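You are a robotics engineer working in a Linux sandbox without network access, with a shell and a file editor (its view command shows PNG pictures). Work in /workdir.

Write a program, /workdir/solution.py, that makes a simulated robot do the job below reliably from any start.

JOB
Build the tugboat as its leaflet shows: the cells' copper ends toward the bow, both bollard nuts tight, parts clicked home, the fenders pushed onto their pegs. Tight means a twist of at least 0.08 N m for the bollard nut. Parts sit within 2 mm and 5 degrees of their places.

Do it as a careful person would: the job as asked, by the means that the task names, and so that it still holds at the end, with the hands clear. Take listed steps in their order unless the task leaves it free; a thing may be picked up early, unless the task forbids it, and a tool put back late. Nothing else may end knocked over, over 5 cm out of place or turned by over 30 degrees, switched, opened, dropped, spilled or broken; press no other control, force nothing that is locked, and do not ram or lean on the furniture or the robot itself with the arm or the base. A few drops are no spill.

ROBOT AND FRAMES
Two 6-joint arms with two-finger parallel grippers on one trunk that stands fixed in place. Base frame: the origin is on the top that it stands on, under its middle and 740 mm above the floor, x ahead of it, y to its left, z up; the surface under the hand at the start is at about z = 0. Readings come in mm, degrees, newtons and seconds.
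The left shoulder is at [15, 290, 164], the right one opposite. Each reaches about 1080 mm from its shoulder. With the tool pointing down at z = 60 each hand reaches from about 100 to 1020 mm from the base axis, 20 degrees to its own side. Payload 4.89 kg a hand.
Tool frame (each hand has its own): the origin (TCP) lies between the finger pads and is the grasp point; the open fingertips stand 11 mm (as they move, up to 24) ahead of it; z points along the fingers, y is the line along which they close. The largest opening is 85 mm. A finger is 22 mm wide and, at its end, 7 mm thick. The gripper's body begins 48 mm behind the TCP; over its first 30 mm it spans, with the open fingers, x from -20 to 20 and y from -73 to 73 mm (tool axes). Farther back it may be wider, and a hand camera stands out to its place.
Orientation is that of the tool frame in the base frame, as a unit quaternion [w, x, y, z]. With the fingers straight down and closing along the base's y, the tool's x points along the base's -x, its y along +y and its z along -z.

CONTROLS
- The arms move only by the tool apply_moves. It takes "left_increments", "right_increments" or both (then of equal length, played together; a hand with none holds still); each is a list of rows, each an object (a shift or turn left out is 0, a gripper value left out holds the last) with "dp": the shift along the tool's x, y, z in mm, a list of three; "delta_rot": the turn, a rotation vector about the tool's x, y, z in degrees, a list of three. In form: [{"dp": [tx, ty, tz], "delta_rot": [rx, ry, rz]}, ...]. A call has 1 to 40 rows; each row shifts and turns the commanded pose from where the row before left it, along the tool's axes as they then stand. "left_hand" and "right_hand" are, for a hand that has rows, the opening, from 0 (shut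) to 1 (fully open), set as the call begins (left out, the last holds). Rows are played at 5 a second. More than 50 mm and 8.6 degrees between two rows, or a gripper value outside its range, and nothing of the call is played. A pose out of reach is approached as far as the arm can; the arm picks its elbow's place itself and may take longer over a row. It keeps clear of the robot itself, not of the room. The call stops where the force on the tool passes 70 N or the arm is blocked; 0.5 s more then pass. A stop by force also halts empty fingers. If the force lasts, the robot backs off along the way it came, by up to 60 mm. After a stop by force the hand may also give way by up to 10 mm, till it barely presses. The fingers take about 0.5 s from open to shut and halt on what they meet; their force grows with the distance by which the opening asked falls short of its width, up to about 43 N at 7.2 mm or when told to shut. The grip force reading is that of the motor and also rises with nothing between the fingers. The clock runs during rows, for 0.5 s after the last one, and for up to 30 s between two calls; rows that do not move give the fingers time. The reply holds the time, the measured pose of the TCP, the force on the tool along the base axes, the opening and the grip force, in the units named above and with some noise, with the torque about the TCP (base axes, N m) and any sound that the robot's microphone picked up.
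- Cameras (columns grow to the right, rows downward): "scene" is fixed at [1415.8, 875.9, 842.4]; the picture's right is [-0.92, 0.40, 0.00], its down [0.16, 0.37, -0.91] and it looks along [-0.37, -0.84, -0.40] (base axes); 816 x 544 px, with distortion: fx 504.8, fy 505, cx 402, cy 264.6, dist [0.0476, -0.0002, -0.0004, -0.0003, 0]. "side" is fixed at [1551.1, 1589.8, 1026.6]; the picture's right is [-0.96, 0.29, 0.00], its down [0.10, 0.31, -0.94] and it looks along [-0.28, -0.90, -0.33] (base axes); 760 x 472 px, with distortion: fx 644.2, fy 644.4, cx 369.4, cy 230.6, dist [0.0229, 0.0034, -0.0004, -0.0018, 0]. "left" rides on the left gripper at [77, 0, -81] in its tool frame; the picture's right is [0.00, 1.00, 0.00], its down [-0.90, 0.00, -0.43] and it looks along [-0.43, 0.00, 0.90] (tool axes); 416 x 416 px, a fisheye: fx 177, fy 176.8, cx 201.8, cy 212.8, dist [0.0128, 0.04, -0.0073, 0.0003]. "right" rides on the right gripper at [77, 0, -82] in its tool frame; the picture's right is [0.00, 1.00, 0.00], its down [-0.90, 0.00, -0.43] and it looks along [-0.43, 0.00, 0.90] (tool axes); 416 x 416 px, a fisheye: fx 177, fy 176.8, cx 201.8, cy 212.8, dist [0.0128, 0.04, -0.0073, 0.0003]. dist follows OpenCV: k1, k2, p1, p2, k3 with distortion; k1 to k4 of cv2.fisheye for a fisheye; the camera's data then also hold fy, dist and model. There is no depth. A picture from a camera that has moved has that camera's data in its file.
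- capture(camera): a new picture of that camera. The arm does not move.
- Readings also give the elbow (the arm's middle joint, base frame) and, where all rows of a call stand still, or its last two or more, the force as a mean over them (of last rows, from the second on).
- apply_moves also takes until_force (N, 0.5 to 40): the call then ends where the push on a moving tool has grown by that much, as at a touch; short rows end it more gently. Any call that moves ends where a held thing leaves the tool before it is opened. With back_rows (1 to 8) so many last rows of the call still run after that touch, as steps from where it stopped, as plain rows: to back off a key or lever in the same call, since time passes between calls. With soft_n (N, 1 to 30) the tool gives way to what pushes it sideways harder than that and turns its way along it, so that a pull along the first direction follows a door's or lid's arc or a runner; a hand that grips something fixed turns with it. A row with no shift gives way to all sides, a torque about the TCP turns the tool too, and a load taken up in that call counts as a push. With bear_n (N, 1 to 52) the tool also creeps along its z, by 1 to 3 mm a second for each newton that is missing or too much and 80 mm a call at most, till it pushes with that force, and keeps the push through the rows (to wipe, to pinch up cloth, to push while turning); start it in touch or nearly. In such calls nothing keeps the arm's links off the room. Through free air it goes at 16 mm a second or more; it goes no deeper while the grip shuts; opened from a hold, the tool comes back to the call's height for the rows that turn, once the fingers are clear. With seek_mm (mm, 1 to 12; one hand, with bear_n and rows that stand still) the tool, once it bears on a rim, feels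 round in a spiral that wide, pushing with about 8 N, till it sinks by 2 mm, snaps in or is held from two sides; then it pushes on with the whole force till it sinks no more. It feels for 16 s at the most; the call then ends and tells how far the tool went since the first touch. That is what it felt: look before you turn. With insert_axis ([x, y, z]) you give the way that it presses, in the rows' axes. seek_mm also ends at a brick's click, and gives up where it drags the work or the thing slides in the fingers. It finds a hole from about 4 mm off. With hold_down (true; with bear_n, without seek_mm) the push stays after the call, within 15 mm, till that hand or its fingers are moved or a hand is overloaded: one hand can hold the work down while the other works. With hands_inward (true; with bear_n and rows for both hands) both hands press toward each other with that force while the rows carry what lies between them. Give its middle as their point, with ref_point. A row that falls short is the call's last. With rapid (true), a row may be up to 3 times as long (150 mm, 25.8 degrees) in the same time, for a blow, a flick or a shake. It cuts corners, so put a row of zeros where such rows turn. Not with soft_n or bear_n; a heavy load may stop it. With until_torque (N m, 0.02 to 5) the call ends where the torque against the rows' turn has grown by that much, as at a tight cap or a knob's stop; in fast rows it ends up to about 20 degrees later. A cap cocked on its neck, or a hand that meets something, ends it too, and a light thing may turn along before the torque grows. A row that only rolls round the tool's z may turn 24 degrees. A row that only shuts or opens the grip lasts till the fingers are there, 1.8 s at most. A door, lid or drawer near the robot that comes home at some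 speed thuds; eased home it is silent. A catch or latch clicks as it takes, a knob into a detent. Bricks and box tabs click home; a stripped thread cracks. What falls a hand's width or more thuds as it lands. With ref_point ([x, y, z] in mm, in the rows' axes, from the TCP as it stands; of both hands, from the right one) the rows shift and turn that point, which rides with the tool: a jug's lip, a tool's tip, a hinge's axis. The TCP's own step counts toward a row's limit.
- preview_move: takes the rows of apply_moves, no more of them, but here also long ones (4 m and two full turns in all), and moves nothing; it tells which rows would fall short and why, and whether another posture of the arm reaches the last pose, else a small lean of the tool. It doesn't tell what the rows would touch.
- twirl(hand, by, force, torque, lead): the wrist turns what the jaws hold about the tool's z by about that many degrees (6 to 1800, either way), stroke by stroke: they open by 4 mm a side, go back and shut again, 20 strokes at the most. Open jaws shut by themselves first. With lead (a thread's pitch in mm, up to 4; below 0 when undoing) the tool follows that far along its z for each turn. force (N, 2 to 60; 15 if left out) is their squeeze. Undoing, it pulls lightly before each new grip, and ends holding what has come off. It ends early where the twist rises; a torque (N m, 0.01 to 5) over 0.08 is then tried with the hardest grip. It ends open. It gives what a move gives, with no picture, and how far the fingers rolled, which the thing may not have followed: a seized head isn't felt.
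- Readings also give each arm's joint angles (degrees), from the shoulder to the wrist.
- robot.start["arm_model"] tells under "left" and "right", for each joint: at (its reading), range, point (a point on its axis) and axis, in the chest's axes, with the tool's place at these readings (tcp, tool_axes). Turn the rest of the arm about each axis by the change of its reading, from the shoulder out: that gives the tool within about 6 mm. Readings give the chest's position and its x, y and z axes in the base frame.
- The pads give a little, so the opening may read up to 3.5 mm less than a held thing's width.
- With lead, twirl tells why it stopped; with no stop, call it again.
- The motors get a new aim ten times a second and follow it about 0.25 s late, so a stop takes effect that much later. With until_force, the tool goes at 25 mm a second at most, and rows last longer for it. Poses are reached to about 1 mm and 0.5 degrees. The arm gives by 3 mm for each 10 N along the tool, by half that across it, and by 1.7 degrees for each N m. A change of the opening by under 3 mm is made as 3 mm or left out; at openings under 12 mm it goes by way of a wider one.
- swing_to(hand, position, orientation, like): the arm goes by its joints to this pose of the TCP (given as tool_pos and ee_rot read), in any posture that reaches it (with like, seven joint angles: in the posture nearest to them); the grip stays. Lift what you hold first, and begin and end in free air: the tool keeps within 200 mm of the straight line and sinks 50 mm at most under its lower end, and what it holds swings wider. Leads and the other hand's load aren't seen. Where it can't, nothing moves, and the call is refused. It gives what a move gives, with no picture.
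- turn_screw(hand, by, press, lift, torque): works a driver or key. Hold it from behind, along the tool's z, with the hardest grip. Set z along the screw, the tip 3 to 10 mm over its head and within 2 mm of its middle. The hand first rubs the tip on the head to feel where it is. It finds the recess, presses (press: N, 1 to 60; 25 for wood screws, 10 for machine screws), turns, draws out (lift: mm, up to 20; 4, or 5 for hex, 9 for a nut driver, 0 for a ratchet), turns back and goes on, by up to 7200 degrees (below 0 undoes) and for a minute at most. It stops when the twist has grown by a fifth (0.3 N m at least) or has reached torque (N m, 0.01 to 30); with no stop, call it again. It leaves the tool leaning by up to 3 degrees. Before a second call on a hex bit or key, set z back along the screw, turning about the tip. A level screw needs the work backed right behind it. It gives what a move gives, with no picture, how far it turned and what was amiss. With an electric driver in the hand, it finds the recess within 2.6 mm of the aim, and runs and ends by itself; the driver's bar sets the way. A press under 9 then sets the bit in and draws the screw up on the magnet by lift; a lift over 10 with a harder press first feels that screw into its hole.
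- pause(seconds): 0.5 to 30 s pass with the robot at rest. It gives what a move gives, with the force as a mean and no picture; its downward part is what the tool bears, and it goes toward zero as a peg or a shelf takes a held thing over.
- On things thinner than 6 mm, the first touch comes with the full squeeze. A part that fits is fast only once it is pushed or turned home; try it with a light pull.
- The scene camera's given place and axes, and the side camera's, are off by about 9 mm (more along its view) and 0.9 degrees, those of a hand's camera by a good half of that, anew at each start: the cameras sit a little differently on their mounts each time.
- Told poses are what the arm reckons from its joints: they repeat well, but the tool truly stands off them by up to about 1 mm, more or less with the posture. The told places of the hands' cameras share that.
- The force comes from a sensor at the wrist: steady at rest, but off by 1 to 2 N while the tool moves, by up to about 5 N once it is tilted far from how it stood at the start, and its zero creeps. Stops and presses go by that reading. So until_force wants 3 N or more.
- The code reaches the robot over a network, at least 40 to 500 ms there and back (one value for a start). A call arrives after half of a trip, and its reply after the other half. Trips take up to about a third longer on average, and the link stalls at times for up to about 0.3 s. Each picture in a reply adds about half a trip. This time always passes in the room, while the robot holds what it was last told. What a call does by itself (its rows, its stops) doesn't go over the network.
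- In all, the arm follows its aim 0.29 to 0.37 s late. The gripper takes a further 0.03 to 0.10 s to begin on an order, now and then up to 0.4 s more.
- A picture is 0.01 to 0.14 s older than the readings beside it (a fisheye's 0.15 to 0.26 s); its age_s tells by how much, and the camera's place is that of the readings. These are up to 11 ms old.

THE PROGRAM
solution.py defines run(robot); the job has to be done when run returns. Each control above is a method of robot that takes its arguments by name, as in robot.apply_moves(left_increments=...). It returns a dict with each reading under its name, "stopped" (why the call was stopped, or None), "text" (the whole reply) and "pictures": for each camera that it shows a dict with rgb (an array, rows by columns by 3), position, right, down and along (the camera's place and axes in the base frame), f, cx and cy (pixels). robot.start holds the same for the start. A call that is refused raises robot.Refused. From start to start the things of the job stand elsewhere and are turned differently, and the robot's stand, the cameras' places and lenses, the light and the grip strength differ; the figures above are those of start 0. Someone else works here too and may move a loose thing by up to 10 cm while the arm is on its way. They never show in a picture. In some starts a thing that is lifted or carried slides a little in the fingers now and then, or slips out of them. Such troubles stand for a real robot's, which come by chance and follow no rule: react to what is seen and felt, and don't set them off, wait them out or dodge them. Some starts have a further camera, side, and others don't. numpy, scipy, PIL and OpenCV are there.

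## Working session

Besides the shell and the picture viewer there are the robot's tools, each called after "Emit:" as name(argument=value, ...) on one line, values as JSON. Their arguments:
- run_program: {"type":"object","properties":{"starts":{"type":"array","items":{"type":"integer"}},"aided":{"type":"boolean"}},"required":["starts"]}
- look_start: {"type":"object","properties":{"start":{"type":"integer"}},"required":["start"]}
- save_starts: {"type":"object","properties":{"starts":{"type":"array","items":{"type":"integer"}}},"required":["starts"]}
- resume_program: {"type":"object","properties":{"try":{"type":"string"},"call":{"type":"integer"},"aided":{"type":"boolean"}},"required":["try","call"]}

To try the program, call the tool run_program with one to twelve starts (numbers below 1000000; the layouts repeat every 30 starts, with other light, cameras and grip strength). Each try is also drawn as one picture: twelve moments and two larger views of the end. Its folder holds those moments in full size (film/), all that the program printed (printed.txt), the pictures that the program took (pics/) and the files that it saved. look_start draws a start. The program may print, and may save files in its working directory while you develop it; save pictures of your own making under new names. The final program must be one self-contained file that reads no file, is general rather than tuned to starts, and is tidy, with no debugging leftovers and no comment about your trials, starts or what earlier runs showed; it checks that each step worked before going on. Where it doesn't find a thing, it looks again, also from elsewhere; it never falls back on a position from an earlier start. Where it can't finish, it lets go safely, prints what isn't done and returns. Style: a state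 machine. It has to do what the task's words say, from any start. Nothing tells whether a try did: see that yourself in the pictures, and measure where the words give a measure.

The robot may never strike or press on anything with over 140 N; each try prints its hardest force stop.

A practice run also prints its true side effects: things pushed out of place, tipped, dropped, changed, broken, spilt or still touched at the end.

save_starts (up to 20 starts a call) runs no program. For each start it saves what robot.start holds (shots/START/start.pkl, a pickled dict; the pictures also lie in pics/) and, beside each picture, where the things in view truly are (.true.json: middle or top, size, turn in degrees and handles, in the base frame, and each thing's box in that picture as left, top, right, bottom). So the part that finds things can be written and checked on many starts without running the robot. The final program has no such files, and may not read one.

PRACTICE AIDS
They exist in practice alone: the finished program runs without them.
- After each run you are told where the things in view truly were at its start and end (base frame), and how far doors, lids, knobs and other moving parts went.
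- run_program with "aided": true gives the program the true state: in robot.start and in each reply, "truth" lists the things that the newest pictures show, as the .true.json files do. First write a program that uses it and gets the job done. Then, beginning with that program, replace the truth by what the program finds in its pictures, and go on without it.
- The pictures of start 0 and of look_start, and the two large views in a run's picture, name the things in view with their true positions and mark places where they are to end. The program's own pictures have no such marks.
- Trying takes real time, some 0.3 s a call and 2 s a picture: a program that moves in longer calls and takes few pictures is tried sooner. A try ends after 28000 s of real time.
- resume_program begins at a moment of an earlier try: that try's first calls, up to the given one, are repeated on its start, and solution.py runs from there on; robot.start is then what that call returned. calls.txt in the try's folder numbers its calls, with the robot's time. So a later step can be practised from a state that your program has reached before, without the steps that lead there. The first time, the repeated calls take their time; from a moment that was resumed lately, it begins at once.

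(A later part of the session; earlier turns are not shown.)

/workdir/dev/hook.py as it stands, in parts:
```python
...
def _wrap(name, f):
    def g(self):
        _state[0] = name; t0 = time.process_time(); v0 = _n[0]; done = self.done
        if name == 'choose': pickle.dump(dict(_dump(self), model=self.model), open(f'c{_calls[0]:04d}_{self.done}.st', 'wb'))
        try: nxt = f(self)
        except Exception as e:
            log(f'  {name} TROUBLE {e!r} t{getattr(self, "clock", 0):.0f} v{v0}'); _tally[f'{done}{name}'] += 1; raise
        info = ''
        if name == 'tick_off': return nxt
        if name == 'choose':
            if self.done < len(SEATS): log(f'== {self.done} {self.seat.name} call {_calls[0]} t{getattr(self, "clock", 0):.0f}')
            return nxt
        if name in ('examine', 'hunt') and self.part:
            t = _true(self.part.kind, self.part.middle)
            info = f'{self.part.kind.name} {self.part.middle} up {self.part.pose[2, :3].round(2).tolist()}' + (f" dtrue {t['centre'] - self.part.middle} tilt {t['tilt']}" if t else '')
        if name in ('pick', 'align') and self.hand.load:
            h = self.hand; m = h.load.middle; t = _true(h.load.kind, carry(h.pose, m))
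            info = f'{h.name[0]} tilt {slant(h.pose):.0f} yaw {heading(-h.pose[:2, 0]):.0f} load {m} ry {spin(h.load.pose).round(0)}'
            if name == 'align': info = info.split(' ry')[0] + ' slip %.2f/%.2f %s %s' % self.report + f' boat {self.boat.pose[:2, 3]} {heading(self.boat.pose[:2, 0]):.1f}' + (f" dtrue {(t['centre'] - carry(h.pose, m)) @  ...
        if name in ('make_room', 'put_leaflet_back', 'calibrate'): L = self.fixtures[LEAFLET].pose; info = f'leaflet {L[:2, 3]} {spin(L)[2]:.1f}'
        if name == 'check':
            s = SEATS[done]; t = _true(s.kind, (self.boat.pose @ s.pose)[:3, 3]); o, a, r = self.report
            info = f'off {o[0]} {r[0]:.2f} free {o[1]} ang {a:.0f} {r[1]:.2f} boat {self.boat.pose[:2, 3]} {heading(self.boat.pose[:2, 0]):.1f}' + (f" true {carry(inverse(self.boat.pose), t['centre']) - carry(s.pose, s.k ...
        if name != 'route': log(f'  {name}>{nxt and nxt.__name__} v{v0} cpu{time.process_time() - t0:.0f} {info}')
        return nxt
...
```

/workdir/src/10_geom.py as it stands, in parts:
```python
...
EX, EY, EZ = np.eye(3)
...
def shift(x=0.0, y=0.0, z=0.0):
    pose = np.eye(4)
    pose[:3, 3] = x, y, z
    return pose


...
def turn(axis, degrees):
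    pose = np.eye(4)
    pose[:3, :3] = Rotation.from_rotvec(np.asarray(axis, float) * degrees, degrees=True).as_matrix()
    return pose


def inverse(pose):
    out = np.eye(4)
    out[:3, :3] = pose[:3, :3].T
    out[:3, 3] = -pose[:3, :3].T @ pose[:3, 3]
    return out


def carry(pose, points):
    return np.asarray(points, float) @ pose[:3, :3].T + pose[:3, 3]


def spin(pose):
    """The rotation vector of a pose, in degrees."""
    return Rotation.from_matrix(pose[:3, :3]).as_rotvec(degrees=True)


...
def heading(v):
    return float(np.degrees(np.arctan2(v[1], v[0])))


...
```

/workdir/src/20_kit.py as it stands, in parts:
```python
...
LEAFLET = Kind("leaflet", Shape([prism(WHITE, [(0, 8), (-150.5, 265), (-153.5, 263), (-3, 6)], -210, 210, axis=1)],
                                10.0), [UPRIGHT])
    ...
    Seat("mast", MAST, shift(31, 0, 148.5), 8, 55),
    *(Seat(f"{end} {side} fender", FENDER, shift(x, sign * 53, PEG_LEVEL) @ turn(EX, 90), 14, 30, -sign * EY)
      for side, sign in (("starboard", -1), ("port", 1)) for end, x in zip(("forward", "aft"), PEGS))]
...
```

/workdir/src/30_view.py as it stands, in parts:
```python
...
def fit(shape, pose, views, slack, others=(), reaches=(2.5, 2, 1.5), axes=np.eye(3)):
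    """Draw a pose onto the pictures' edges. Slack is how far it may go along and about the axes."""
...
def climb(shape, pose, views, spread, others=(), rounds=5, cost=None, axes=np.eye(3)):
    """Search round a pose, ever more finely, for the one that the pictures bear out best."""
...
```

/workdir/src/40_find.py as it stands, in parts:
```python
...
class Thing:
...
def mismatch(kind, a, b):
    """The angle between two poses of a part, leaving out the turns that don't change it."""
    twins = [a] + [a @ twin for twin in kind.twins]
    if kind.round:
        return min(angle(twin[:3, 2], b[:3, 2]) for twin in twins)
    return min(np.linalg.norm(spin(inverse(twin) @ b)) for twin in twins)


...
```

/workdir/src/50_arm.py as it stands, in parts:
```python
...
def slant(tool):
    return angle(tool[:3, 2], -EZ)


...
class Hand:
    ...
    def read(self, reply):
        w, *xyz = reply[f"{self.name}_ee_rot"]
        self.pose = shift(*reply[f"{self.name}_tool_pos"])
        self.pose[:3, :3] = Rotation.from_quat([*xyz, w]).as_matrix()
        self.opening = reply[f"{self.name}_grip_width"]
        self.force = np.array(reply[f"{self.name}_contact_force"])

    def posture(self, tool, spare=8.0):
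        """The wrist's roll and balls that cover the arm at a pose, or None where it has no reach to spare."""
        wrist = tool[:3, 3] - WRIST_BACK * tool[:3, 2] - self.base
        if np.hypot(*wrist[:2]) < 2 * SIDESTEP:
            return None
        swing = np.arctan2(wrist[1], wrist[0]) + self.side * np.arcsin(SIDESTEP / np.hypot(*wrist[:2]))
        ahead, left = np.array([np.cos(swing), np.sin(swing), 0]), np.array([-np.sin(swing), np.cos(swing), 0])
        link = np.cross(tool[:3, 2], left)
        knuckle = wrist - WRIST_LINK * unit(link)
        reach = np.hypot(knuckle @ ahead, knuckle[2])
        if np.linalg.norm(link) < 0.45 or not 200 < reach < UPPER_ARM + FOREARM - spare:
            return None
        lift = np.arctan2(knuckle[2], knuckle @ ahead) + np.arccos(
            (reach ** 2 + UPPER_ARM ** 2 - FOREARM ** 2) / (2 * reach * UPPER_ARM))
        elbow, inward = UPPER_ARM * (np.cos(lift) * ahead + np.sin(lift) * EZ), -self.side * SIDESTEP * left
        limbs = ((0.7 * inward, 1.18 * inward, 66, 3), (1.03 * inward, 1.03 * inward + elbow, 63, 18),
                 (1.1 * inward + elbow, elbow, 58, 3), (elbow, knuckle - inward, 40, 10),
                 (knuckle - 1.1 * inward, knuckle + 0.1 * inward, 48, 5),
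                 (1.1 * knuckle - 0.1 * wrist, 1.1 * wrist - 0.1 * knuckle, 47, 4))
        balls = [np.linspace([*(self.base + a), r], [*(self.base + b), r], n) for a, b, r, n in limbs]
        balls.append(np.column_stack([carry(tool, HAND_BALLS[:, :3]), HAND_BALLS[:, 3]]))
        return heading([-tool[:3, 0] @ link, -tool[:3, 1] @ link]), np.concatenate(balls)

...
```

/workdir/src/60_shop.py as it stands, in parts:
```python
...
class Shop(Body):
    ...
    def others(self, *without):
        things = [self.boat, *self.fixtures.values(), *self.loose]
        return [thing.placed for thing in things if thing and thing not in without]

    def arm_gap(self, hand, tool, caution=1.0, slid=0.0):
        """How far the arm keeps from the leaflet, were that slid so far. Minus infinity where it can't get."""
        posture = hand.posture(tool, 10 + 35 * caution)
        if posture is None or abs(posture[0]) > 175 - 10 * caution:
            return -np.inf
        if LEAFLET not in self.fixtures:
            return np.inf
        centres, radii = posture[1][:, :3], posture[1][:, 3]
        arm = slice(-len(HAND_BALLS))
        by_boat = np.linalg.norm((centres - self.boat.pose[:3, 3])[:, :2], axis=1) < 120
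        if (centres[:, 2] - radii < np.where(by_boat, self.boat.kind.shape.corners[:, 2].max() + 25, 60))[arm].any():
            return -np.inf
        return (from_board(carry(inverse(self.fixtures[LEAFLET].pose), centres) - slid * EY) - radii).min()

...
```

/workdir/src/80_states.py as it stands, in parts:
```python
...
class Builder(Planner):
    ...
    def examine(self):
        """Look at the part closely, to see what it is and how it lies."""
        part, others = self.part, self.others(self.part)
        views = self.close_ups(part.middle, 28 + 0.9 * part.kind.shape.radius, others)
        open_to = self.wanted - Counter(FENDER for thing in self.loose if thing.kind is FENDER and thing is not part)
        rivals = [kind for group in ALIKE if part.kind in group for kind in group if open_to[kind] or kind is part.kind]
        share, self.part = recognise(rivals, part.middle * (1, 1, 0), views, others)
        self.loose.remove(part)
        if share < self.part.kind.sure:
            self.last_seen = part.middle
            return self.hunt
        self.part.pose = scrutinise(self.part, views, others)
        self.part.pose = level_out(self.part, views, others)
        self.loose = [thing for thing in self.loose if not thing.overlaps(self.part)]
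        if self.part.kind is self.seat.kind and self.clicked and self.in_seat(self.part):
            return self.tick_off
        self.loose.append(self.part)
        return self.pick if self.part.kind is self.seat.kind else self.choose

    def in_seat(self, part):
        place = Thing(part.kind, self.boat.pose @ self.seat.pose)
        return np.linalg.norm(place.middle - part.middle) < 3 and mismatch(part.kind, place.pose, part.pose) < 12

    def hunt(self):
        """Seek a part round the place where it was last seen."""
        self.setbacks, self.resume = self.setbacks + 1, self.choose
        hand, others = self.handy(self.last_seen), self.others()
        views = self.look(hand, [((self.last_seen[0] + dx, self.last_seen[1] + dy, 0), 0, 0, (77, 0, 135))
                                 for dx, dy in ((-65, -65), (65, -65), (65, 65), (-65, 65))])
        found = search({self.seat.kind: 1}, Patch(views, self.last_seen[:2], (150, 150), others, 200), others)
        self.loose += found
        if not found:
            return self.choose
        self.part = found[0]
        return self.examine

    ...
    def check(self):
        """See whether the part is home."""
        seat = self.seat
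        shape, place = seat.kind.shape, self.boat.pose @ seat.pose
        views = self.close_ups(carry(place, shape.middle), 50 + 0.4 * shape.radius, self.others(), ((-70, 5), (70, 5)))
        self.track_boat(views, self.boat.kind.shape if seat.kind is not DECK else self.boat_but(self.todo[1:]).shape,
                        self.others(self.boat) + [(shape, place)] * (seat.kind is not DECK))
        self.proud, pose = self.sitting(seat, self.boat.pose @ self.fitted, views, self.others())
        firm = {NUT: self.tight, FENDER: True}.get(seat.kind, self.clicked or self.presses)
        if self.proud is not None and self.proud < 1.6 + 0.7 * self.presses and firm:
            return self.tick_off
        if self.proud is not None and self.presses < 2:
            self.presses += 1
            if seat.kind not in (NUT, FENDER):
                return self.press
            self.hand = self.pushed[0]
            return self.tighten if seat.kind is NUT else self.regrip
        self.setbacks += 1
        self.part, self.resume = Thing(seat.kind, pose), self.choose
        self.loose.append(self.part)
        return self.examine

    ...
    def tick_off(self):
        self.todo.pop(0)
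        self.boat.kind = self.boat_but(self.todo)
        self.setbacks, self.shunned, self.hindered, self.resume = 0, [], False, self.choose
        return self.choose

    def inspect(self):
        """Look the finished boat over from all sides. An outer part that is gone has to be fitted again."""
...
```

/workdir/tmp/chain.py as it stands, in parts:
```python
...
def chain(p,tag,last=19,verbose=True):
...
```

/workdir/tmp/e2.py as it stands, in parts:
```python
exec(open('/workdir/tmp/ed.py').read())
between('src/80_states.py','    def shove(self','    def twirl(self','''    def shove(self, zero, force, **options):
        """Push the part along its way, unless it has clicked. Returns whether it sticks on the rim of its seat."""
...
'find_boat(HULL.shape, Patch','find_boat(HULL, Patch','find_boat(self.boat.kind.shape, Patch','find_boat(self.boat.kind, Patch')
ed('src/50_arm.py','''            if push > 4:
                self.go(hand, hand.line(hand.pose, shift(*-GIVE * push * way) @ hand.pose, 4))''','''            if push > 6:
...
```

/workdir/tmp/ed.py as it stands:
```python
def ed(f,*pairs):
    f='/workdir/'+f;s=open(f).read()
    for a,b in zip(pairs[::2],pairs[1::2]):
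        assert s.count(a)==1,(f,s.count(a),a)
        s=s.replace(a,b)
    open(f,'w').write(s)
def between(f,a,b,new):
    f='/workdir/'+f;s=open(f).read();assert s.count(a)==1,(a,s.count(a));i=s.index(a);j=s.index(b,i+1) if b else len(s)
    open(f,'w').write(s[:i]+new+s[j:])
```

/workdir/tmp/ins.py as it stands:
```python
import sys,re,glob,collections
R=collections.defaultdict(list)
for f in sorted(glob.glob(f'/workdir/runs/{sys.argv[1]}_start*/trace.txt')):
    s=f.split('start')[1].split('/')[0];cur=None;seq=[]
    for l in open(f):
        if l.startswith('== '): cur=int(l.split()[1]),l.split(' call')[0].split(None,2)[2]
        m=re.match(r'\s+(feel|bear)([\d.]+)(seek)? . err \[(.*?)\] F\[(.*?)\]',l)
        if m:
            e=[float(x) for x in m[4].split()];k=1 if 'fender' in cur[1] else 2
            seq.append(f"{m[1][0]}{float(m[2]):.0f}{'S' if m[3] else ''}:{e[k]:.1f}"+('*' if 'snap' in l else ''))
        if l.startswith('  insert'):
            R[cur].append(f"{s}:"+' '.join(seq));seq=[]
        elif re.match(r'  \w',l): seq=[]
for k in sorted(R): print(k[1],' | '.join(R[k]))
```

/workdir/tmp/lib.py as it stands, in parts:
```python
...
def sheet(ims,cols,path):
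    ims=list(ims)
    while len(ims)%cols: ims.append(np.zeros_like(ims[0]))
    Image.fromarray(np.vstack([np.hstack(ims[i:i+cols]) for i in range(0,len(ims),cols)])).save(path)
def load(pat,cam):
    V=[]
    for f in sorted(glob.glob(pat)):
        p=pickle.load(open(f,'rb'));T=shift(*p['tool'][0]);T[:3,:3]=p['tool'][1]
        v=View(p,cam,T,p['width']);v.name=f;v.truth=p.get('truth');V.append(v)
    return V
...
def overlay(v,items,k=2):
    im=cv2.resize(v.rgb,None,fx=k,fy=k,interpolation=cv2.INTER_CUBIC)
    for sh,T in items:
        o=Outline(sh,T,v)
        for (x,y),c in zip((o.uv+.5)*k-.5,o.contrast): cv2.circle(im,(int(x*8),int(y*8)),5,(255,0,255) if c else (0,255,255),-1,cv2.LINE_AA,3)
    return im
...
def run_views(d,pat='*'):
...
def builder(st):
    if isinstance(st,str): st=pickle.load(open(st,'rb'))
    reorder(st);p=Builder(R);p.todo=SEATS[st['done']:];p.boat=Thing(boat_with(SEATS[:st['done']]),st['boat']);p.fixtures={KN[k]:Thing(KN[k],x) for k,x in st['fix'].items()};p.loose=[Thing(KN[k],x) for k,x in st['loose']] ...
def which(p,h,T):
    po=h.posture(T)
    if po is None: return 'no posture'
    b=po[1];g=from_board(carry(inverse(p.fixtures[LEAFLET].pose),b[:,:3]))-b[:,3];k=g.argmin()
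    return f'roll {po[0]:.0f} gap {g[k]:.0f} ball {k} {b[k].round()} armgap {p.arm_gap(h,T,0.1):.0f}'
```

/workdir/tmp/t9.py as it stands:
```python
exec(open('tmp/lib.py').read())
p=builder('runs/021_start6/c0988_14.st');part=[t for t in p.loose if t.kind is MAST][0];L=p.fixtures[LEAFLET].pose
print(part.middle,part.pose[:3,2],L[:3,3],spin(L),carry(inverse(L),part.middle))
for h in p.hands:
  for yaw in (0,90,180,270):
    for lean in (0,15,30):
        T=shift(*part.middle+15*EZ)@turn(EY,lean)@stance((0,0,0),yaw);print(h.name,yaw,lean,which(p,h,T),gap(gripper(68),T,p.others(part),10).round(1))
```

```bash
cd /workdir && python - <<'E'
exec(open('/workdir/tmp/ed.py').read())
ed('src/60_shop.py','''centres) - slid * EY) - radii).min()''','''centres) - slid * EY) - radii)[:-1].min()''',
'''"""How far the arm keeps from the leaflet, were that slid so far. Minus infinity where it can't get."""''',
'''"""How far the arm, but for the fingers, keeps from the leaflet slid so far. Minus infinity out of reach."""''')
E
cat > tmp/t10.py <<'E'
exec(open('tmp/chain.py').read().split("if __name__")[0])
chain(builder('runs/021_start6/c0988_14.st'),'6',15)
E
export OMP_NUM_THREADS=1; timeout 200 python tmp/t10.py; grep -h "make_room\|survey>" runs/021_start*/trace.txt | head -30;  grep -v "^    " runs/021_start1/trace.txt | sed -n '/^== 4 motor/,/^== 5/p' | cut -c1-200;  grep -v "^    " runs/021_start0/trace.txt | sed -n '/^== 4 motor/,/^== 5/p' | cut -c1-200
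```

```text
6 mast: NOWAY (4s)
  survey>choose v18 cpu47 
  make_room>choose v61 cpu1 leaflet [307.6 -10.6] -3.0
  survey>choose v104 cpu34 
  survey>choose v18 cpu53 
  make_room>choose v46 cpu0 leaflet [312.7  -6.9] -5.7
  survey>choose v18 cpu58 
  make_room>choose v81 cpu1 leaflet [314.3   5.2] -3.1
  survey>choose v18 cpu45 
  survey>choose v47 cpu50 
  make_room>choose v65 cpu1 leaflet [275.5  14.3] 10.7
  survey>choose v18 cpu38 
  make_room>choose v71 cpu1 leaflet [313.1   7.5] -0.3
  survey>choose v18 cpu57 
  make_room>choose v71 cpu0 leaflet [316.7  -1.8] 4.4
  survey>choose v225 cpu5 
  survey>choose v18 cpu43 
  survey>choose v49 cpu36 
  survey>choose v18 cpu48 
  survey>choose v36 cpu43 
  make_room>choose v54 cpu0 leaflet [285.   24.8] 7.8
  make_room>choose v148 cpu0 leaflet [288.1 -15.8] 7.3
== 4 motor call 257 t559
  examine>pick v77 cpu6 motor [ 456.8 -427.3   17.9] up [0.02, -0.04, 1.0] dtrue [ 0.2  0.3 -0.9] tilt 0
  pick>route v80 cpu2 r tilt 3 yaw 1 load [-4.4  0.  24.2] ry [180.   0.   0.]
  align>insert v82 cpu4 r tilt 0 yaw -91 load [-4.4 -0.  24.2] slip 0.06/0.51 [-0.3  0.   0.1] [-0.   2.9  0. ] boat [ 460.5 -113.6] 89.3 dtrue [-0.8 -0.   0.9]
  insert>check v84 cpu0 
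  check>examine v84 cpu2 off [-0.1  0.1  0.6] 0.34 free [-2.9  0.9  4.2] ang 1 0.48 boat [ 461.3 -113.2] 89.5 true [-1.8  0.7  3.8]
  examine>pick v86 cpu6 motor [ 459.3 -190.2   33.3] up [-0.01, 0.03, 1.0] dtrue [ 0.7  1.2 -0.3] tilt 3
  pick>route v89 cpu3 r tilt 2 yaw -91 load [-4.5  0.  23.8] ry [180.   0.   0.]
  align>insert v91 cpu3 r tilt 0 yaw -90 load [-4.5  0.  23.8] slip 0.01/0.63 [-0.  -0.  -0.2] [ 0.   1.2 -0. ] boat [ 461.2 -113.2] 89.6 dtrue [ 1.3 -0.3 -0.1]
  insert>check v93 cpu0 
  check>press v93 cpu2 off [-0.2 -0.   0.6] 0.44 free [-0.3 -0.   0.5] ang 2 0.45 boat [ 462.1 -112.3] 89.9 true [ 0.3 -0.   0.8]
  press>check v95 cpu0 
  check>tick_off v95 cpu2 off [-0.2  0.  -0.5] 0.41 free [-0.6 -0.6 -0.3] ang 1 0.46 boat [ 462.7 -112.1] 90.1 true [ 0.1 -0.2 -0.2]
== 5 deck call 342 t724
== 4 motor call 344 t697
  examine>hunt v98 cpu2 nut [423.1 153.4  48. ] up [-1.0, -0.05, 0.06] dtrue [ 177.9 -112.4  -30. ] tilt 0
  hunt>choose v100 cpu5 nut [423.1 153.4  48. ] up [-1.0, -0.05, 0.06] dtrue [ 177.9 -112.4  -30. ] tilt 0
== 4 motor call 357 t720
  survey>choose v104 cpu34 
== 4 motor call 394 t767
  examine>pick v122 cpu5 motor [ 650.6 -426.4   17.1] up [-0.01, -0.04, 1.0] dtrue [-0.6  0.4 -0.1] tilt 0
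  pick>route v125 cpu1 r tilt 2 yaw -89 load [-4.1  0.  24.2] ry [180.   0.   0.]
  align>insert v127 cpu3 r tilt 0 yaw -91 load [-4.1  0.  24.2] slip 0.06/0.65 [ 0.3 -0.   0.4] [-0.  -0.7 -0. ] boat [ 463.  -111.5] 89.1 dtrue [-0.3  0.3  0.9]
  insert>check v129 cpu0 
  check>tick_off v129 cpu3 off [-0.2  0.  -0.6] 0.43 free [-0.5 -0.2 -0.8] ang 5 0.43 boat [ 463.7 -111.7] 89.5 true [-0.3  0.1  0.1]
== 5 deck call 432 t864
```

```bash
cd /workdir && python tmp/t9.py | head -12 | cut -c1-100; grep -h -A8 "^== 4 motor" runs/021_start*/trace.txt | grep -v grip | grep "align\|examine" | cut -c1-200;  grep -h -B4 "insert>check" runs/021_start{1,21,9,7}/trace.txt | grep -A4 "w19\|w20.[0-9]  " | head -0; for s in 1 21 9 7 0; do sed -n '/^== 4 motor/,/^== 5/p' runs/021_start$s/trace.txt | grep "feel4.0 . err\|bear.* err\|check>"; done | cut -c1-170
```

```text
[323.96   6.93   7.29] [ 0.03 -0.99  0.15] [316.72  -1.85   0.  ] [0.   0.   4.43] [7.89 8.19 7.29]
left 0 0 roll 42 gap -27 ball 46 [249.   7. 124.  28.] armgap -27 -9.2
left 0 15 roll 36 gap -18 ball 50 [327.   7.  32.  40.] armgap 6 -1.7
left 0 30 roll 30 gap -17 ball 50 [329.   7.  31.  40.] armgap 37 -0.5
left 90 0 roll 132 gap -20 ball 50 [324.   7.  32.  40.] armgap -18 -16.1
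left 90 15 roll 126 gap -18 ball 50 [327.   7.  32.  40.] armgap 3 -9.4
left 90 30 roll 120 gap -17 ball 50 [329.   7.  31.  40.] armgap 24 -4.0
left 180 0 roll -138 gap -20 ball 50 [324.   7.  32.  40.] armgap 3 -1.6
left 180 15 roll -144 gap -18 ball 50 [327.   7.  32.  40.] armgap 29 -1.7
left 180 30 roll -150 gap -17 ball 50 [329.   7.  31.  40.] armgap 41 -1.7
left 270 0 roll -48 gap -20 ball 50 [324.   7.  32.  40.] armgap -18 -16.1
left 270 15 roll -54 gap -18 ball 50 [327.   7.  32.  40.] armgap 3 -9.4
  examine>hunt v98 cpu2 nut [423.1 153.4  48. ] up [-1.0, -0.05, 0.06] dtrue [ 177.9 -112.4  -30. ] tilt 0
  examine>pick v122 cpu5 motor [ 650.6 -426.4   17.1] up [-0.01, -0.04, 1.0] dtrue [-0.6  0.4 -0.1] tilt 0
  align>insert v127 cpu3 r tilt 0 yaw -91 load [-4.1  0.  24.2] slip 0.06/0.65 [ 0.3 -0.   0.4] [-0.  -0.7 -0. ] boat [ 463.  -111.5] 89.1 dtrue [-0.3  0.3  0.9]
  examine>pick v77 cpu6 motor [ 456.8 -427.3   17.9] up [0.02, -0.04, 1.0] dtrue [ 0.2  0.3 -0.9] tilt 0
  align>insert v82 cpu4 r tilt 0 yaw -91 load [-4.4 -0.  24.2] slip 0.06/0.51 [-0.3  0.   0.1] [-0.   2.9  0. ] boat [ 460.5 -113.6] 89.3 dtrue [-0.8 -0.   0.9]
  examine>hunt v92 cpu2 motor [ 371.6 -352.     9.7] up [0.0, -1.0, -0.0] dtrue [-69.6 -32.    0.3] tilt 90
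  hunt>examine v95 cpu4 motor [ 294.  -389.     9.6] up [-0.0, -1.0, -0.01] dtrue [-1.   1.   0.4] tilt 90
  examine>pick v99 cpu3 motor [ 293.  -387.9   10. ] up [-0.0, -1.0, -0.0] dtrue [ 0.  -0.1  0. ] tilt 90
  lay_down>examine v103 cpu0 
  examine>pick v105 cpu5 motor [ 528.9 -287.8   17. ] up [-0.0, 0.0, 1.0] dtrue [-0.9 -0.2 -0. ] tilt 0
  align>insert v110 cpu3 r tilt 0 yaw -91 load [-4.1  0.  23.8] slip 0.08/0.73 [-1.3 -0.   0.7] [0.  0.1 0. ] boat [ 464.8 -108.9] 88.7 dtrue [-1.3 -0.1  0.3]
  examine>pick v87 cpu6 motor [ 509.6 -175.9   17. ] up [-0.0, -0.0, 1.0] dtrue [-0.6 -0.1  0. ] tilt 0
  align>insert v92 cpu4 r tilt 0 yaw -91 load [-4.1 -0.  23.6] slip 0.04/0.80 [ 0.2 -0.  -0. ] [-0.  -1.2 -0. ] boat [461.8  -9.5] 89.2 dtrue [-0.4  0.3  0.3]
  examine>pick v87 cpu5 motor [ 693.6 -281.3   10.9] up [0.43, -0.05, 0.9] dtrue [-0.6 -0.7 -0.9] tilt 25
  lay_down>examine v92 cpu0 
  examine>pick v92 cpu5 motor [ 557.2 -285.7   17. ] up [-0.0, -0.0, 1.0] dtrue [-0.2 -0.3  0. ] tilt 0
  examine>pick v112 cpu5 motor [ 364.2 -288.5   13. ] up [0.26, 0.22, 0.94] dtrue [-0.2 -0.5  0. ] tilt 30
  align>insert v117 cpu4 r tilt 7 yaw -91 load [-3.5 -0.  25.8] slip 0.04/0.52 [-0. -0.  0.] [ 0.   2.9 -0. ] boat [461.1  40.1] 89.1 dtrue [-0.4 -0.4 -0.7]
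  examine>pick v117 cpu5 motor [ 581.5 -290.    17. ] up [-0.0, 0.0, 1.0] dtrue [-0.5  0.   0. ] tilt 0
  align>insert v122 cpu3 r tilt 0 yaw 89 load [ 3.5 -0.  24.1] slip 0.02/0.28 [-0.1 -0.   0. ] [0.  0.7 0. ] boat [ 461.7 -111.7] 88.9 dtrue [-0.5  0.1 -0.2]
    feel4.0 r err [-0.1  0.2  5.7] F[0.8 0.1 0.2] w20.0 row 3 (right hand): TOUCH 
    bear30.0 r err [-0.2 -0.3  5.2] F[-6.7 -2.4 28.8] w20.0  
    bear50.0 r err [ 0.3 -0.9 -3.6] F[-8.5 -0.8 47. ] w20.4  
  check>examine v84 cpu2 off [-0.1  0.1  0.6] 0.34 free [-2.9  0.9  4.2] ang 1 0.48 boat [ 461.3 -113.2] 89.5 true [-1.8  0.7  3.8]
    feel4.0 r err [ 0.1 -0.3  3.9] F[-0.1 -0.2 -0.3] w20.0 row 3 (right hand): TOUCH 
    bear30.0 r err [-0.5 -0.4  1.7] F[-6.6 -3.9 28.3] w20.0  
    bear50.0 r err [-0.6 -1.  -3.1] F[-9.3 -5.6 50.1] w20.0  
  check>press v93 cpu2 off [-0.2 -0.   0.6] 0.44 free [-0.3 -0.   0.5] ang 2 0.45 boat [ 462.1 -112.3] 89.9 true [ 0.3 -0.   0.8]
  check>tick_off v95 cpu2 off [-0.2  0.  -0.5] 0.41 free [-0.6 -0.6 -0.3] ang 1 0.46 boat [ 462.7 -112.1] 90.1 true [ 0.1 -0.2 -0.2]
    feel4.0 r err [ 0.2 -0.1  5.1] F[0.2 1.1 1.5] w20.0 row 3 (right hand): TOUCH 
    bear30.0 r err [0.4 0.  4.2] F[-7.7 -1.5 28.4] w20.0  
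    bear50.0 r err [ 0.6 -0.9 -2.7] F[-10.1  -1.3  48.6] w20.3  
  check>press v112 cpu3 off [ 0.  -0.   0.5] 0.48 free [-0.1 -0.7  0.6] ang 4 0.55 boat [ 465.6 -108.6] 89.2 true [-0.5  0.5  1.1]
  check>tick_off v114 cpu3 off [-0.2 -0.  -0.6] 0.47 free [-0.4 -0.5 -0.9] ang 2 0.48 boat [ 466.3 -108.2] 89.5 true [-0.8  0.7  0.1]
    feel4.0 r err [ 0.2 -0.   5.2] F[1.2 0.  0.6] w20.1 row 3 (right hand): TOUCH 
    bear30.0 r err [ 0.2 -0.3  4.6] F[-7.  -3.7 29.7] w20.1  
    bear50.0 r err [ 0.7 -1.2 -3.4] F[-9.6 -2.6 49.4] w20.4  
  check>press v124 cpu2 off [-0.2 -0.1  0.6] 0.45 free [-0.5 -0.1  0.5] ang 6 0.43 boat [ 462.  -111.7] 89.1 true [-0.3 -0.2  1.4]
  check>tick_off v126 cpu3 off [-0.1  0.  -0.4] 0.41 free [ 0.2 -0.4 -0.8] ang 3 0.44 boat [ 462.7 -111.6] 89.4 true [ 0.6 -0.1  0.4]
    feel4.0 r err [-0.8  0.5  3.9] F[-0.1  0.6 -0.7] w20.5 row 3 (right hand): TOUCH 
    bear30.0 r err [-0.3 -0.5  3. ] F[-5.9 -5.1 29.4] w20.5  
    bear50.0 r err [ 0.2 -2.4 -1. ] F[-7.5 -9.3 48.4] w22.1  
  check>press v119 cpu2 off [0.1 0.  3.4] 0.44 free [-1.1 -0.4  1.1] ang 3 0.52 boat [462.1  41.3] 89.3 true [-1.3  0.1  1. ]
  check>tick_off v121 cpu2 off [-0.1 -0.1 -0.1] 0.48 free [-0.4 -0.6 -0.2] ang 1 0.51 boat [462.7  41.5] 89.4 true [-0.5 -0.   0. ]
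    feel4.0 r err [-0.2 -0.   1.8] F[-0.5  0.3  0.7] w20.1 row 3 (right hand): TOUCH 
    bear30.0 r err [ 0.1 -0.2  0.8] F[-7.7 -1.8 28.9] w20.1  
    bear50.0 r err [-0.  -0.6 -3.5] F[-10.6  -0.7  49.5] w20.1  {'heard': 'snap'}
  check>tick_off v129 cpu3 off [-0.2  0.  -0.6] 0.43 free [-0.5 -0.2 -0.8] ang 5 0.43 boat [ 463.7 -111.7] 89.5 true [-0.3  0.1  0.1]
```

```bash
cd /workdir && for s in 13 7 9; do echo "=========== $s"; grep -v "^    " runs/021_start$s/trace.txt | grep -E "^==|TROUBLE|LEANT|lay_down|hunt|make_room|press>|regrip|seek|survey|inspect|put_leaf" | cut -c1-150 | awk '/^==/{h=$0; next} {if(h!=""){print h; h=""} print}' | grep -v "press>check" | awk '/^==/{h=$0; next} {if(h!=""){print h; h=""} print}'; done; sed -n '/^== 1 aft slug/,/^== 2/p' runs/021_start21/trace.txt | grep -v "^    " | cut -c1-170
```

```text
=========== 13
  calibrate>survey v4 cpu11 leaflet [318.7 -94.4] -3.2
  survey>choose v18 cpu58 
== 1 aft slug call 128 t238
  examine>hunt v47 cpu1 stack ring [ 507.3 -351.9    5.2] up [0.01, 0.0, 1.0]
  hunt>examine v49 cpu1 slug [ 507.3 -353.8    9.9] up [-1.0, 0.0, -0.0] dtrue [0.7 0.8 0.1] tilt 90
  lay_down>examine v55 cpu0 
== 2 port cell call 206 t379
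  lay_down>examine v70 cpu0 
== 3 starboard cell call 257 t487
  pick TROUBLE Trouble('no way to take the cell') t498 v81
== 3 starboard cell call 263 t506
  make_room>choose v81 cpu1 leaflet [314.3   5.2] -3.1
== 4 motor call 305 t588
  examine>hunt v92 cpu2 motor [ 371.6 -352.     9.7] up [0.0, -1.0, -0.0] dtrue [-69.6 -32.    0.3] tilt 90
  hunt>examine v95 cpu4 motor [ 294.  -389.     9.6] up [-0.0, -1.0, -0.01] dtrue [-1.   1.   0.4] tilt 90
  lay_down>examine v103 cpu0 
== 8 winch call 511 t1309
  lay_down>examine v146 cpu0 
  lay_down>examine v151 cpu0 
== 10 smokestack call 629 t1521
  lay_down>examine v174 cpu0 
== 18 aft port fender call 981 t2211
  inspect>choose v257 cpu8 
  put_leaflet_back>None v261 cpu1 leaflet [299.1 -94.3] -3.3
=========== 7
  calibrate>survey v4 cpu10 leaflet [330.5 -11.1] -1.8
  survey>choose v18 cpu43 
== 1 aft slug call 131 t243
  survey>choose v49 cpu36 
== 1 aft slug call 168 t281
  examine>hunt v67 cpu2 slug [ 698.2 -239.3    9.4] up [-0.98, -0.18, 0.01] dtrue [-1.2  3.3  0.6] tilt 90
  hunt>examine v70 cpu2 slug [ 697.8 -236.5   10. ] up [-1.0, -0.09, 0.0] dtrue [-0.8  0.5  0. ] tilt 90
  lay_down>examine v83 cpu0 
== 7 stern nut call 481 t1013
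  lay_down>examine v148 cpu0 
== 8 winch call 548 t1287
  lay_down>examine v162 cpu0 
== 10 smokestack call 648 t1460
  lay_down>examine v185 cpu0 
== 18 aft port fender call 994 t2131
  inspect>choose v266 cpu8 
  put_leaflet_back>None v270 cpu0 leaflet [330.5 -11.1] -1.8
=========== 9
  calibrate>survey v4 cpu11 leaflet [305.  -52.8] 7.5
  survey>choose v18 cpu48 
== 0 forward slug call 79 t131
  survey>choose v36 cpu43 
== 0 forward slug call 116 t203
  make_room>choose v54 cpu0 leaflet [285.   24.8] 7.8
== 0 forward slug call 126 t258
  lay_down>examine v61 cpu0 
  align>lay_down v66 cpu1 r tilt 0 yaw 104 load [-0.3  0.  26.7] slip 0.39/-0.11 [-0.3 -0.   3.6] [0.  5.9 0. ] boat [ 458.1 -110.2] 89.8 dtrue [-0.2 
  lay_down>examine v68 cpu0 
== 1 aft slug call 230 t452
  lay_down>examine v88 cpu0 
== 7 stern nut call 518 t1170
  examine TROUBLE Trouble('there is no room to look') t1170 v148
== 7 stern nut call 519 t1174
  make_room>choose v148 cpu0 leaflet [288.1 -15.8] 7.3
== 7 stern nut call 529 t1198
  lay_down>examine v155 cpu0 
  lay_down>examine v160 cpu0 
== 8 winch call 611 t1517
  lay_down>examine v174 cpu0 
== 10 smokestack call 717 t1742
  lay_down>examine v197 cpu0 
== 17 forward port fender call 1001 t2327
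  check>regrip v267 cpu3 off [-0.1  1.8  0. ] 0.66 free [-1.7  1.1 -2.2] ang 1 0.71 boat [ 464.8 -113.1] 91.0 true [-1.   1.6  0.1]
  regrip>insert v269 cpu0 
== 18 aft port fender call 1075 t2484
  inspect>choose v280 cpu6 
  put_leaflet_back>None v284 cpu0 leaflet [289.2 -52.5] 7.7
== 1 aft slug call 127 t249
   LEANT ['the right upper arm leant on something, up to 8 N '] 268.1 [480.3, 499.7, 300.9] [420.9, -447.6, 120.1]
  survey>choose v47 cpu50 
== 1 aft slug call 165 t294
  make_room>choose v65 cpu1 leaflet [275.5  14.3] 10.7
== 1 aft slug call 175 t353
  examine>pick v67 cpu3 slug [ 562.6 -453.7   10.1] up [-1.0, 0.0, 0.0] dtrue [-0.6 -1.3 -0.1] tilt 90
  pick>examine v70 cpu0 
  examine>pick v71 cpu3 slug [ 562.8 -453.6   10.1] up [-1.0, 0.0, 0.0] dtrue [-0.8 -1.4 -0.1] tilt 90
  pick>route v74 cpu1 r tilt 45 yaw 86 load [-0.3  0.  25.2] ry [  0. 135.   0.]
  lay_down>examine v76 cpu0 
  examine>pick v76 cpu3 slug [ 623.4 -296.5   20. ] up [-0.0, -0.0, 1.0] dtrue [-0.4 -0.5  0. ] tilt 0
  pick>route v79 cpu1 r tilt 0 yaw -92 load [-0.1  0.  23.5] ry [  0. 180.   0.]
  align>insert v81 cpu3 r tilt 0 yaw 79 load [-0.9 -0.  22.4] slip 0.30/-0.16 [-0.8 -0.  -1.1] [-0.  -1.3 -0. ] boat [ 461.2 -109.7] 89.4 dtrue [-0.4 -0.8  0.2]
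  insert>check v83 cpu0 
  check>press v83 cpu2 off [-0.1  0.  -0.8] 0.44 free [-0.3  0.  -0.6] ang 1 0.45 boat [ 462.4 -108.9] 88.9 true [-0.1  0.1 -0.2]
  press>check v85 cpu0 
  check>tick_off v85 cpu2 off [-0.1 -0.  -0.7] 0.36 free [-0.3  0.1 -0.5] ang 2 0.35 boat [ 463.  -108.3] 88.7 true [-0.7  0.8 -0.2]
== 2 port cell call 252 t504
```

```bash
cd /workdir && ls runs/021_start21 | grep -v "pkl$\|\.st$"; grep "leaflet" runs/021_start21/trace.txt | cut -c1-120; grep -n -B3 -A3 LEANT runs/021_start21/trace.txt | cut -c1-250; cat > tmp/t11.py <<'E'
exec(open('tmp/lib.py').read())
for i in range(47,66):
    v=run_views('021_start21',f'{i:03d}*')[0];p=builder(v.state);h=p.right if v.name[5]=='r' else p.left
    if h is p.right: print(v.name,v.tool[:3,3],round(slant(v.tool)),round(heading(-v.tool[:2,0])),which(p,h,v.tool))
for s in (13,7,9):
    f=sorted(glob.glob(f'runs/021_start{s}/v*inspect.pkl'))
    tr={}
    for g in f:
        for t in pickle.load(open(g,'rb'))['truth']: tr[t['name']]=t
    d=[t for n,t in tr.items() if 'deck' in n][0];B=shift(*d['centre'])@turn(EZ,d['yaw'])
    print(s,[(n,carry(inverse(B),t['centre']).round(1).tolist()) for n,t in tr.items() if 'fender' in n])
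E
python tmp/t11.py
```

```text
calls.txt
film
film.png
pics
printed.txt
solution.py
trace.txt
  calibrate>survey v4 cpu11 leaflet [ 308.1 -123.2] 9.3
  make_room>choose v65 cpu1 leaflet [275.5  14.3] 10.7
  put_leaflet_back>None v349 cpu0 leaflet [ 288.5 -121.4] 10.1
21-  press>check v45 cpu0 
22-  check>tick_off v45 cpu2 off [-0.   0.  -1.3] 0.45 free [-0.   0.  -1.3] ang 1 0.47 boat [ 461.  -109.8] 89.3 true [-0.2  0.7 -0.2]
23-== 1 aft slug call 127 t249
24:   LEANT ['the right upper arm leant on something, up to 8 N '] 268.1 [480.3, 499.7, 300.9] [420.9, -447.6, 120.1]
25-    go r at [ 420.9 -447.6  120.1] F[ 0.4  0.9 -0.5] w85.3  {'the right upper arm leant on something, up to 8 N': ''}
26-  survey>choose v47 cpu50 
27-== 1 aft slug call 165 t294
v047_r_survey [ 421.  -137.4  119.9] 0 70 roll 49 gap 99 ball 7 [  14. -290.  264.   63.] armgap 99
v048_r_survey [ 546.4 -136.5  120.3] 0 70 roll 54 gap 60 ball 9 [  60. -276.  308.   63.] armgap 60
v049_r_survey [ 670.8 -137.7  120.4] 0 70 roll 57 gap 18 ball 9 [  99. -269.  295.   63.] armgap 18
v050_r_survey [ 649.6 -277.1  123.3] 10 70 roll 69 gap 19 ball 8 [  96. -281.  283.   63.] armgap 19
v051_r_survey [ 546.5 -276.7  119.1] 0 70 roll 69 gap 39 ball 8 [  77. -282.  287.   63.] armgap 39
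v052_r_survey [ 421.1 -276.7  120.2] 0 70 roll 68 gap 68 ball 6 [  47. -282.  238.   63.] armgap 68
v053_r_survey [ 420.9 -447.6  120.1] 0 70 roll 96 gap 12 ball 7 [ 102. -287.  262.   63.] armgap 12
v054_r_survey [ 547.  -426.7  105.7] 10 70 roll 82 gap 12 ball 7 [ 102. -288.  263.   63.] armgap 12
v055_r_survey [ 630.7 -408.8  118.2] 30 67 roll 78 gap 12 ball 8 [ 105. -285.  284.   63.] armgap 12
v065_r_make_room [ 460.1 -134.4  300.7] 30 0 roll -14 gap 70 ball 8 [  51. -279.  285.   63.] armgap 70
13 [('tire fender', [-46.0, -54.0, -22.0])]
7 [('tire fender', [-45.9, -53.2, -22.0])]
9 [('tire fender', [-45.0, -54.0, -22.0])]
```

```bash
cd /workdir && cat > tmp/t11.py <<'E'
exec(open('tmp/lib.py').read())
for s in (13,7,9):
    for g in sorted(glob.glob(f'runs/021_start{s}/v*inspect.pkl')):
        tr=pickle.load(open(g,'rb'))['truth']
        d=[t for t in tr if 'deck' in t['name']][0];B=shift(*d['centre'])@turn(EZ,d['yaw'])
        print(s,d['centre'],d['yaw'],[carry(inverse(B),t['centre']).round(1).tolist() for t in tr if 'fender' in t['name']])
for s in (21,9,15):
  try:
    V=run_views(f'021_start{s}','00[0-3]*')+run_views(f'021_start{s}','010*')+run_views(f'021_start{s}','017*');st=run_views(f'021_start{s}','020*')[0].state
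    L=st['fix']['leaflet'];print(s,L[:2,3],spin(L)[2])
    if s==21: sheet([overlay(v,[(LEAFLET.shape,L)],1) for v in V],3,'tmp/a.png')
    V+=[v for v in run_views(f'021_start{s}','0[123]*') if 'survey' in v.name]
    for k in range(3): L=climb(LEAFLET.shape,L,V,(10,10,0,0,0,2))
    L=fit(LEAFLET.shape,L,V,(3,3,.1,.1,.1,1));print('  ',L[:2,3],spin(L)[2])
  except Exception as e: print(e)
E
python tmp/t11.py
```

```text
13 [471.0, -14.0, 58.0] 90.0 [[14.0, 53.0, -22.0], [-46.0, 53.0, -22.0], [14.0, -54.0, -22.0], [-46.0, -54.0, -22.0]]
13 [471.0, -14.0, 58.0] 90.0 [[14.0, 53.0, -22.0], [-46.0, 53.0, -22.0], [14.0, -54.0, -22.0], [-46.0, -54.0, -22.0]]
13 [471.0, -14.0, 58.0] 90.0 [[14.0, 53.0, -22.0], [-46.0, 53.0, -22.0], [14.0, -54.0, -22.0], [-46.0, -54.0, -22.0]]
13 [471.0, -14.0, 58.0] 90.0 [[14.0, 53.0, -22.0], [-46.0, 53.0, -22.0], [14.0, -54.0, -22.0], [-46.0, -54.0, -22.0]]
7 [468.0, 41.0, 58.0] 91.0 [[-45.1, 54.8, -22.0], [14.9, 53.7, -22.0], [14.1, -53.3, -22.0], [-45.9, -53.2, -22.0]]
7 [468.0, 41.0, 58.0] 91.0 [[-45.1, 54.8, -22.0], [14.9, 53.7, -22.0], [14.1, -53.3, -22.0], [-45.9, -53.2, -22.0]]
7 [468.0, 41.0, 58.0] 91.0 [[-45.1, 54.8, -22.0], [14.9, 53.7, -22.0], [14.1, -53.3, -22.0], [-45.9, -53.2, -22.0]]
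7 [468.0, 41.0, 58.0] 91.0 [[-45.1, 54.8, -22.0], [14.9, 53.7, -22.0], [14.1, -53.3, -22.0], [-45.9, -53.2, -22.0]]
9 [474.0, -112.0, 58.0] 90.0 [[-46.0, 53.0, -22.0], [14.0, 54.0, -22.0], [15.0, -54.0, -22.0], [-45.0, -54.0, -22.0]]
9 [474.0, -112.0, 58.0] 90.0 [[-46.0, 53.0, -22.0], [14.0, 54.0, -22.0], [15.0, -54.0, -22.0], [-45.0, -54.0, -22.0]]
9 [474.0, -112.0, 58.0] 90.0 [[-46.0, 53.0, -22.0], [14.0, 54.0, -22.0], [15.0, -54.0, -22.0], [-45.0, -54.0, -22.0]]
9 [474.0, -112.0, 58.0] 90.0 [[-46.0, 53.0, -22.0], [14.0, 54.0, -22.0], [15.0, -54.0, -22.0], [-45.0, -54.0, -22.0]]
21 [ 308.1 -123.2] 9.271702585344443
   [ 307.68 -123.25] 9.192381250283914
9 [304.97 -52.79] 7.540699169116485
   [304.99 -52.88] 7.461822619458755
list index out of range
```

View /workdir/tmp/a.png

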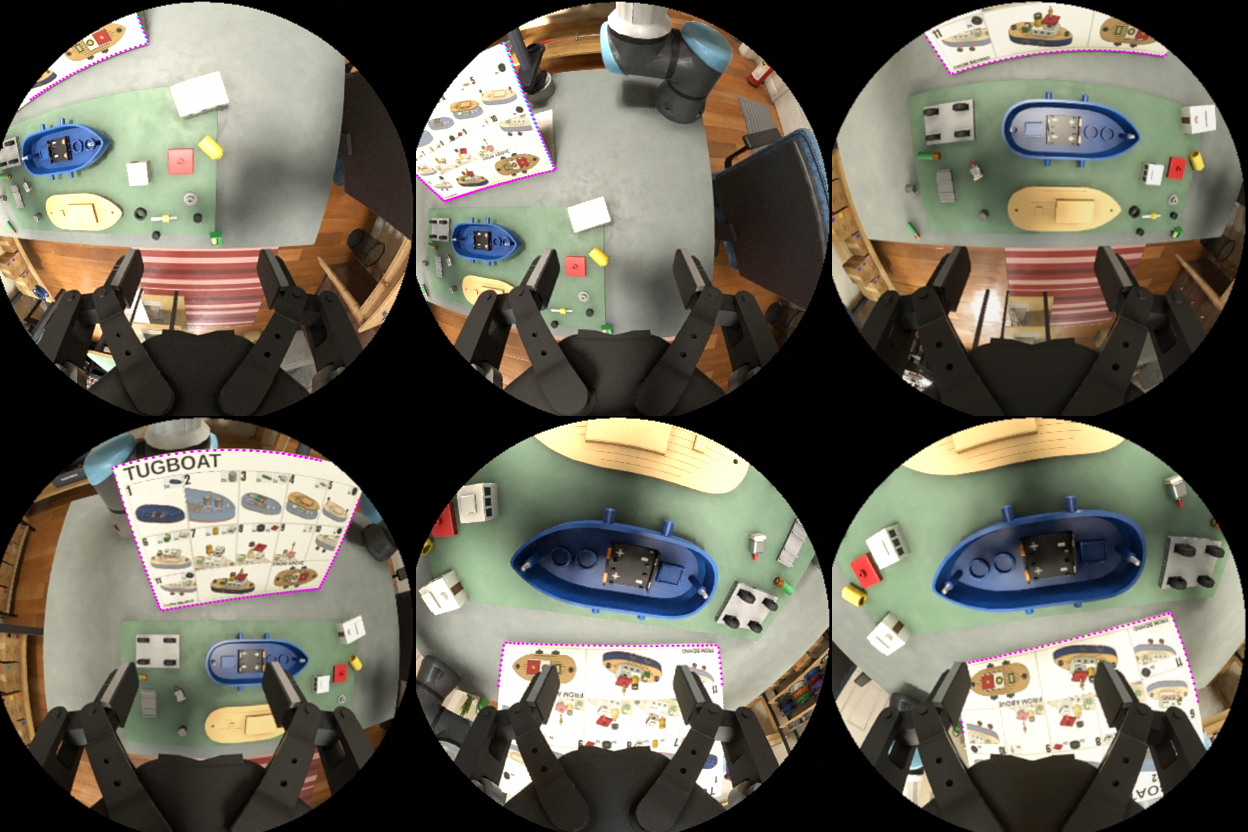

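```bash
cd /workdir && python - <<'E'
exec(open('/workdir/tmp/ed.py').read())
ed('src/50_arm.py','1.03 * inward + elbow, 63, 18)','1.03 * inward + elbow, 66, 18)')
ed('src/20_kit.py','sign * 53,','sign * 53.5,')
ed('src/80_states.py',
'''        if self.part.kind is self.seat.kind and self.clicked and self.in_seat(self.part):
            return self.tick_off
''','''        if self.pushed and self.in_seat(self.part):
            self.proud = 0
            return self.judge
''',
'''        place = Thing(part.kind, self.boat.pose @ self.seat.pose)
        return np.linalg.norm(place.middle - part.middle) < 3 and mismatch(part.kind, place.pose, part.pose) < 12
''','''        place = Thing(self.seat.kind, self.boat.pose @ self.seat.pose)
        return (part.kind is place.kind and np.linalg.norm(place.middle - part.middle) < 3
                and mismatch(part.kind, place.pose, part.pose) < 12)
''',
'''self.boat.pose @ self.fitted, views, self.others())
        firm =''','''self.boat.pose @ self.fitted, views, self.others())
        self.part = Thing(seat.kind, pose)
        return self.judge

    def judge(self):
        """Tick the part off, or drive it further, or take it up again."""
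        seat = self.seat
        firm =''',
'''        self.setbacks += 1
        self.part, self.resume = Thing(seat.kind, pose), self.choose
''','''        self.setbacks, self.resume = self.setbacks + 1, self.choose
''',
'''        self.setbacks, self.shunned, self.hindered, self.resume = 0, [], False, self.choose''',
'''        self.setbacks, self.shunned, self.pushed, self.hindered, self.resume = 0, [], None, False, self.choose''')
ed('dev/hook.py',"if name != 'route': log","if name not in ('route', 'judge'): log")
E
./mk.sh dev/hook.py
cat > tmp/sum.sh <<'E'
#!/bin/bash
cd /workdir
for d in runs/$1_start${2:-*}; do echo "=== $d $(tail -2 $d/printed.txt | tr '\n' ' ' | cut -c1-200)"; grep -E "^==|TROUBLE|LEANT|^  (lay_down|hunt|make_room|press|regrip|seek_boat|survey|pick>examine|align>lay)|thud|crack" $d/trace.txt | awk '/^==/{if($2!=n){printf "%s[%s]", (k?" ":""), $2; k=0}; n=$2; next} /TROUBLE|LEANT|thud|crack/{printf "\n   %s\n   ", substr($0,1,170); k=1; next} {split($1,a,">"); printf " %s", a[1]; k=1} END{print ""}' | sed -E 's/(\[[0-9]+\])+(\[[0-9]+\])/\2/g'; done
E
chmod +x tmp/sum.sh; tmp/sum.sh 021 9
```

```text
=== runs/021_start9 troubles {'7examine': 1} MB 437 
 survey survey make_room lay_down align lay_down press [1] pick lay_down press [4] press [5] press [7]
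     examine TROUBLE Trouble('there is no room to look') t1170 v148
    make_room lay_down lay_down [8] lay_down [10] lay_down [17] regrip [18]
```

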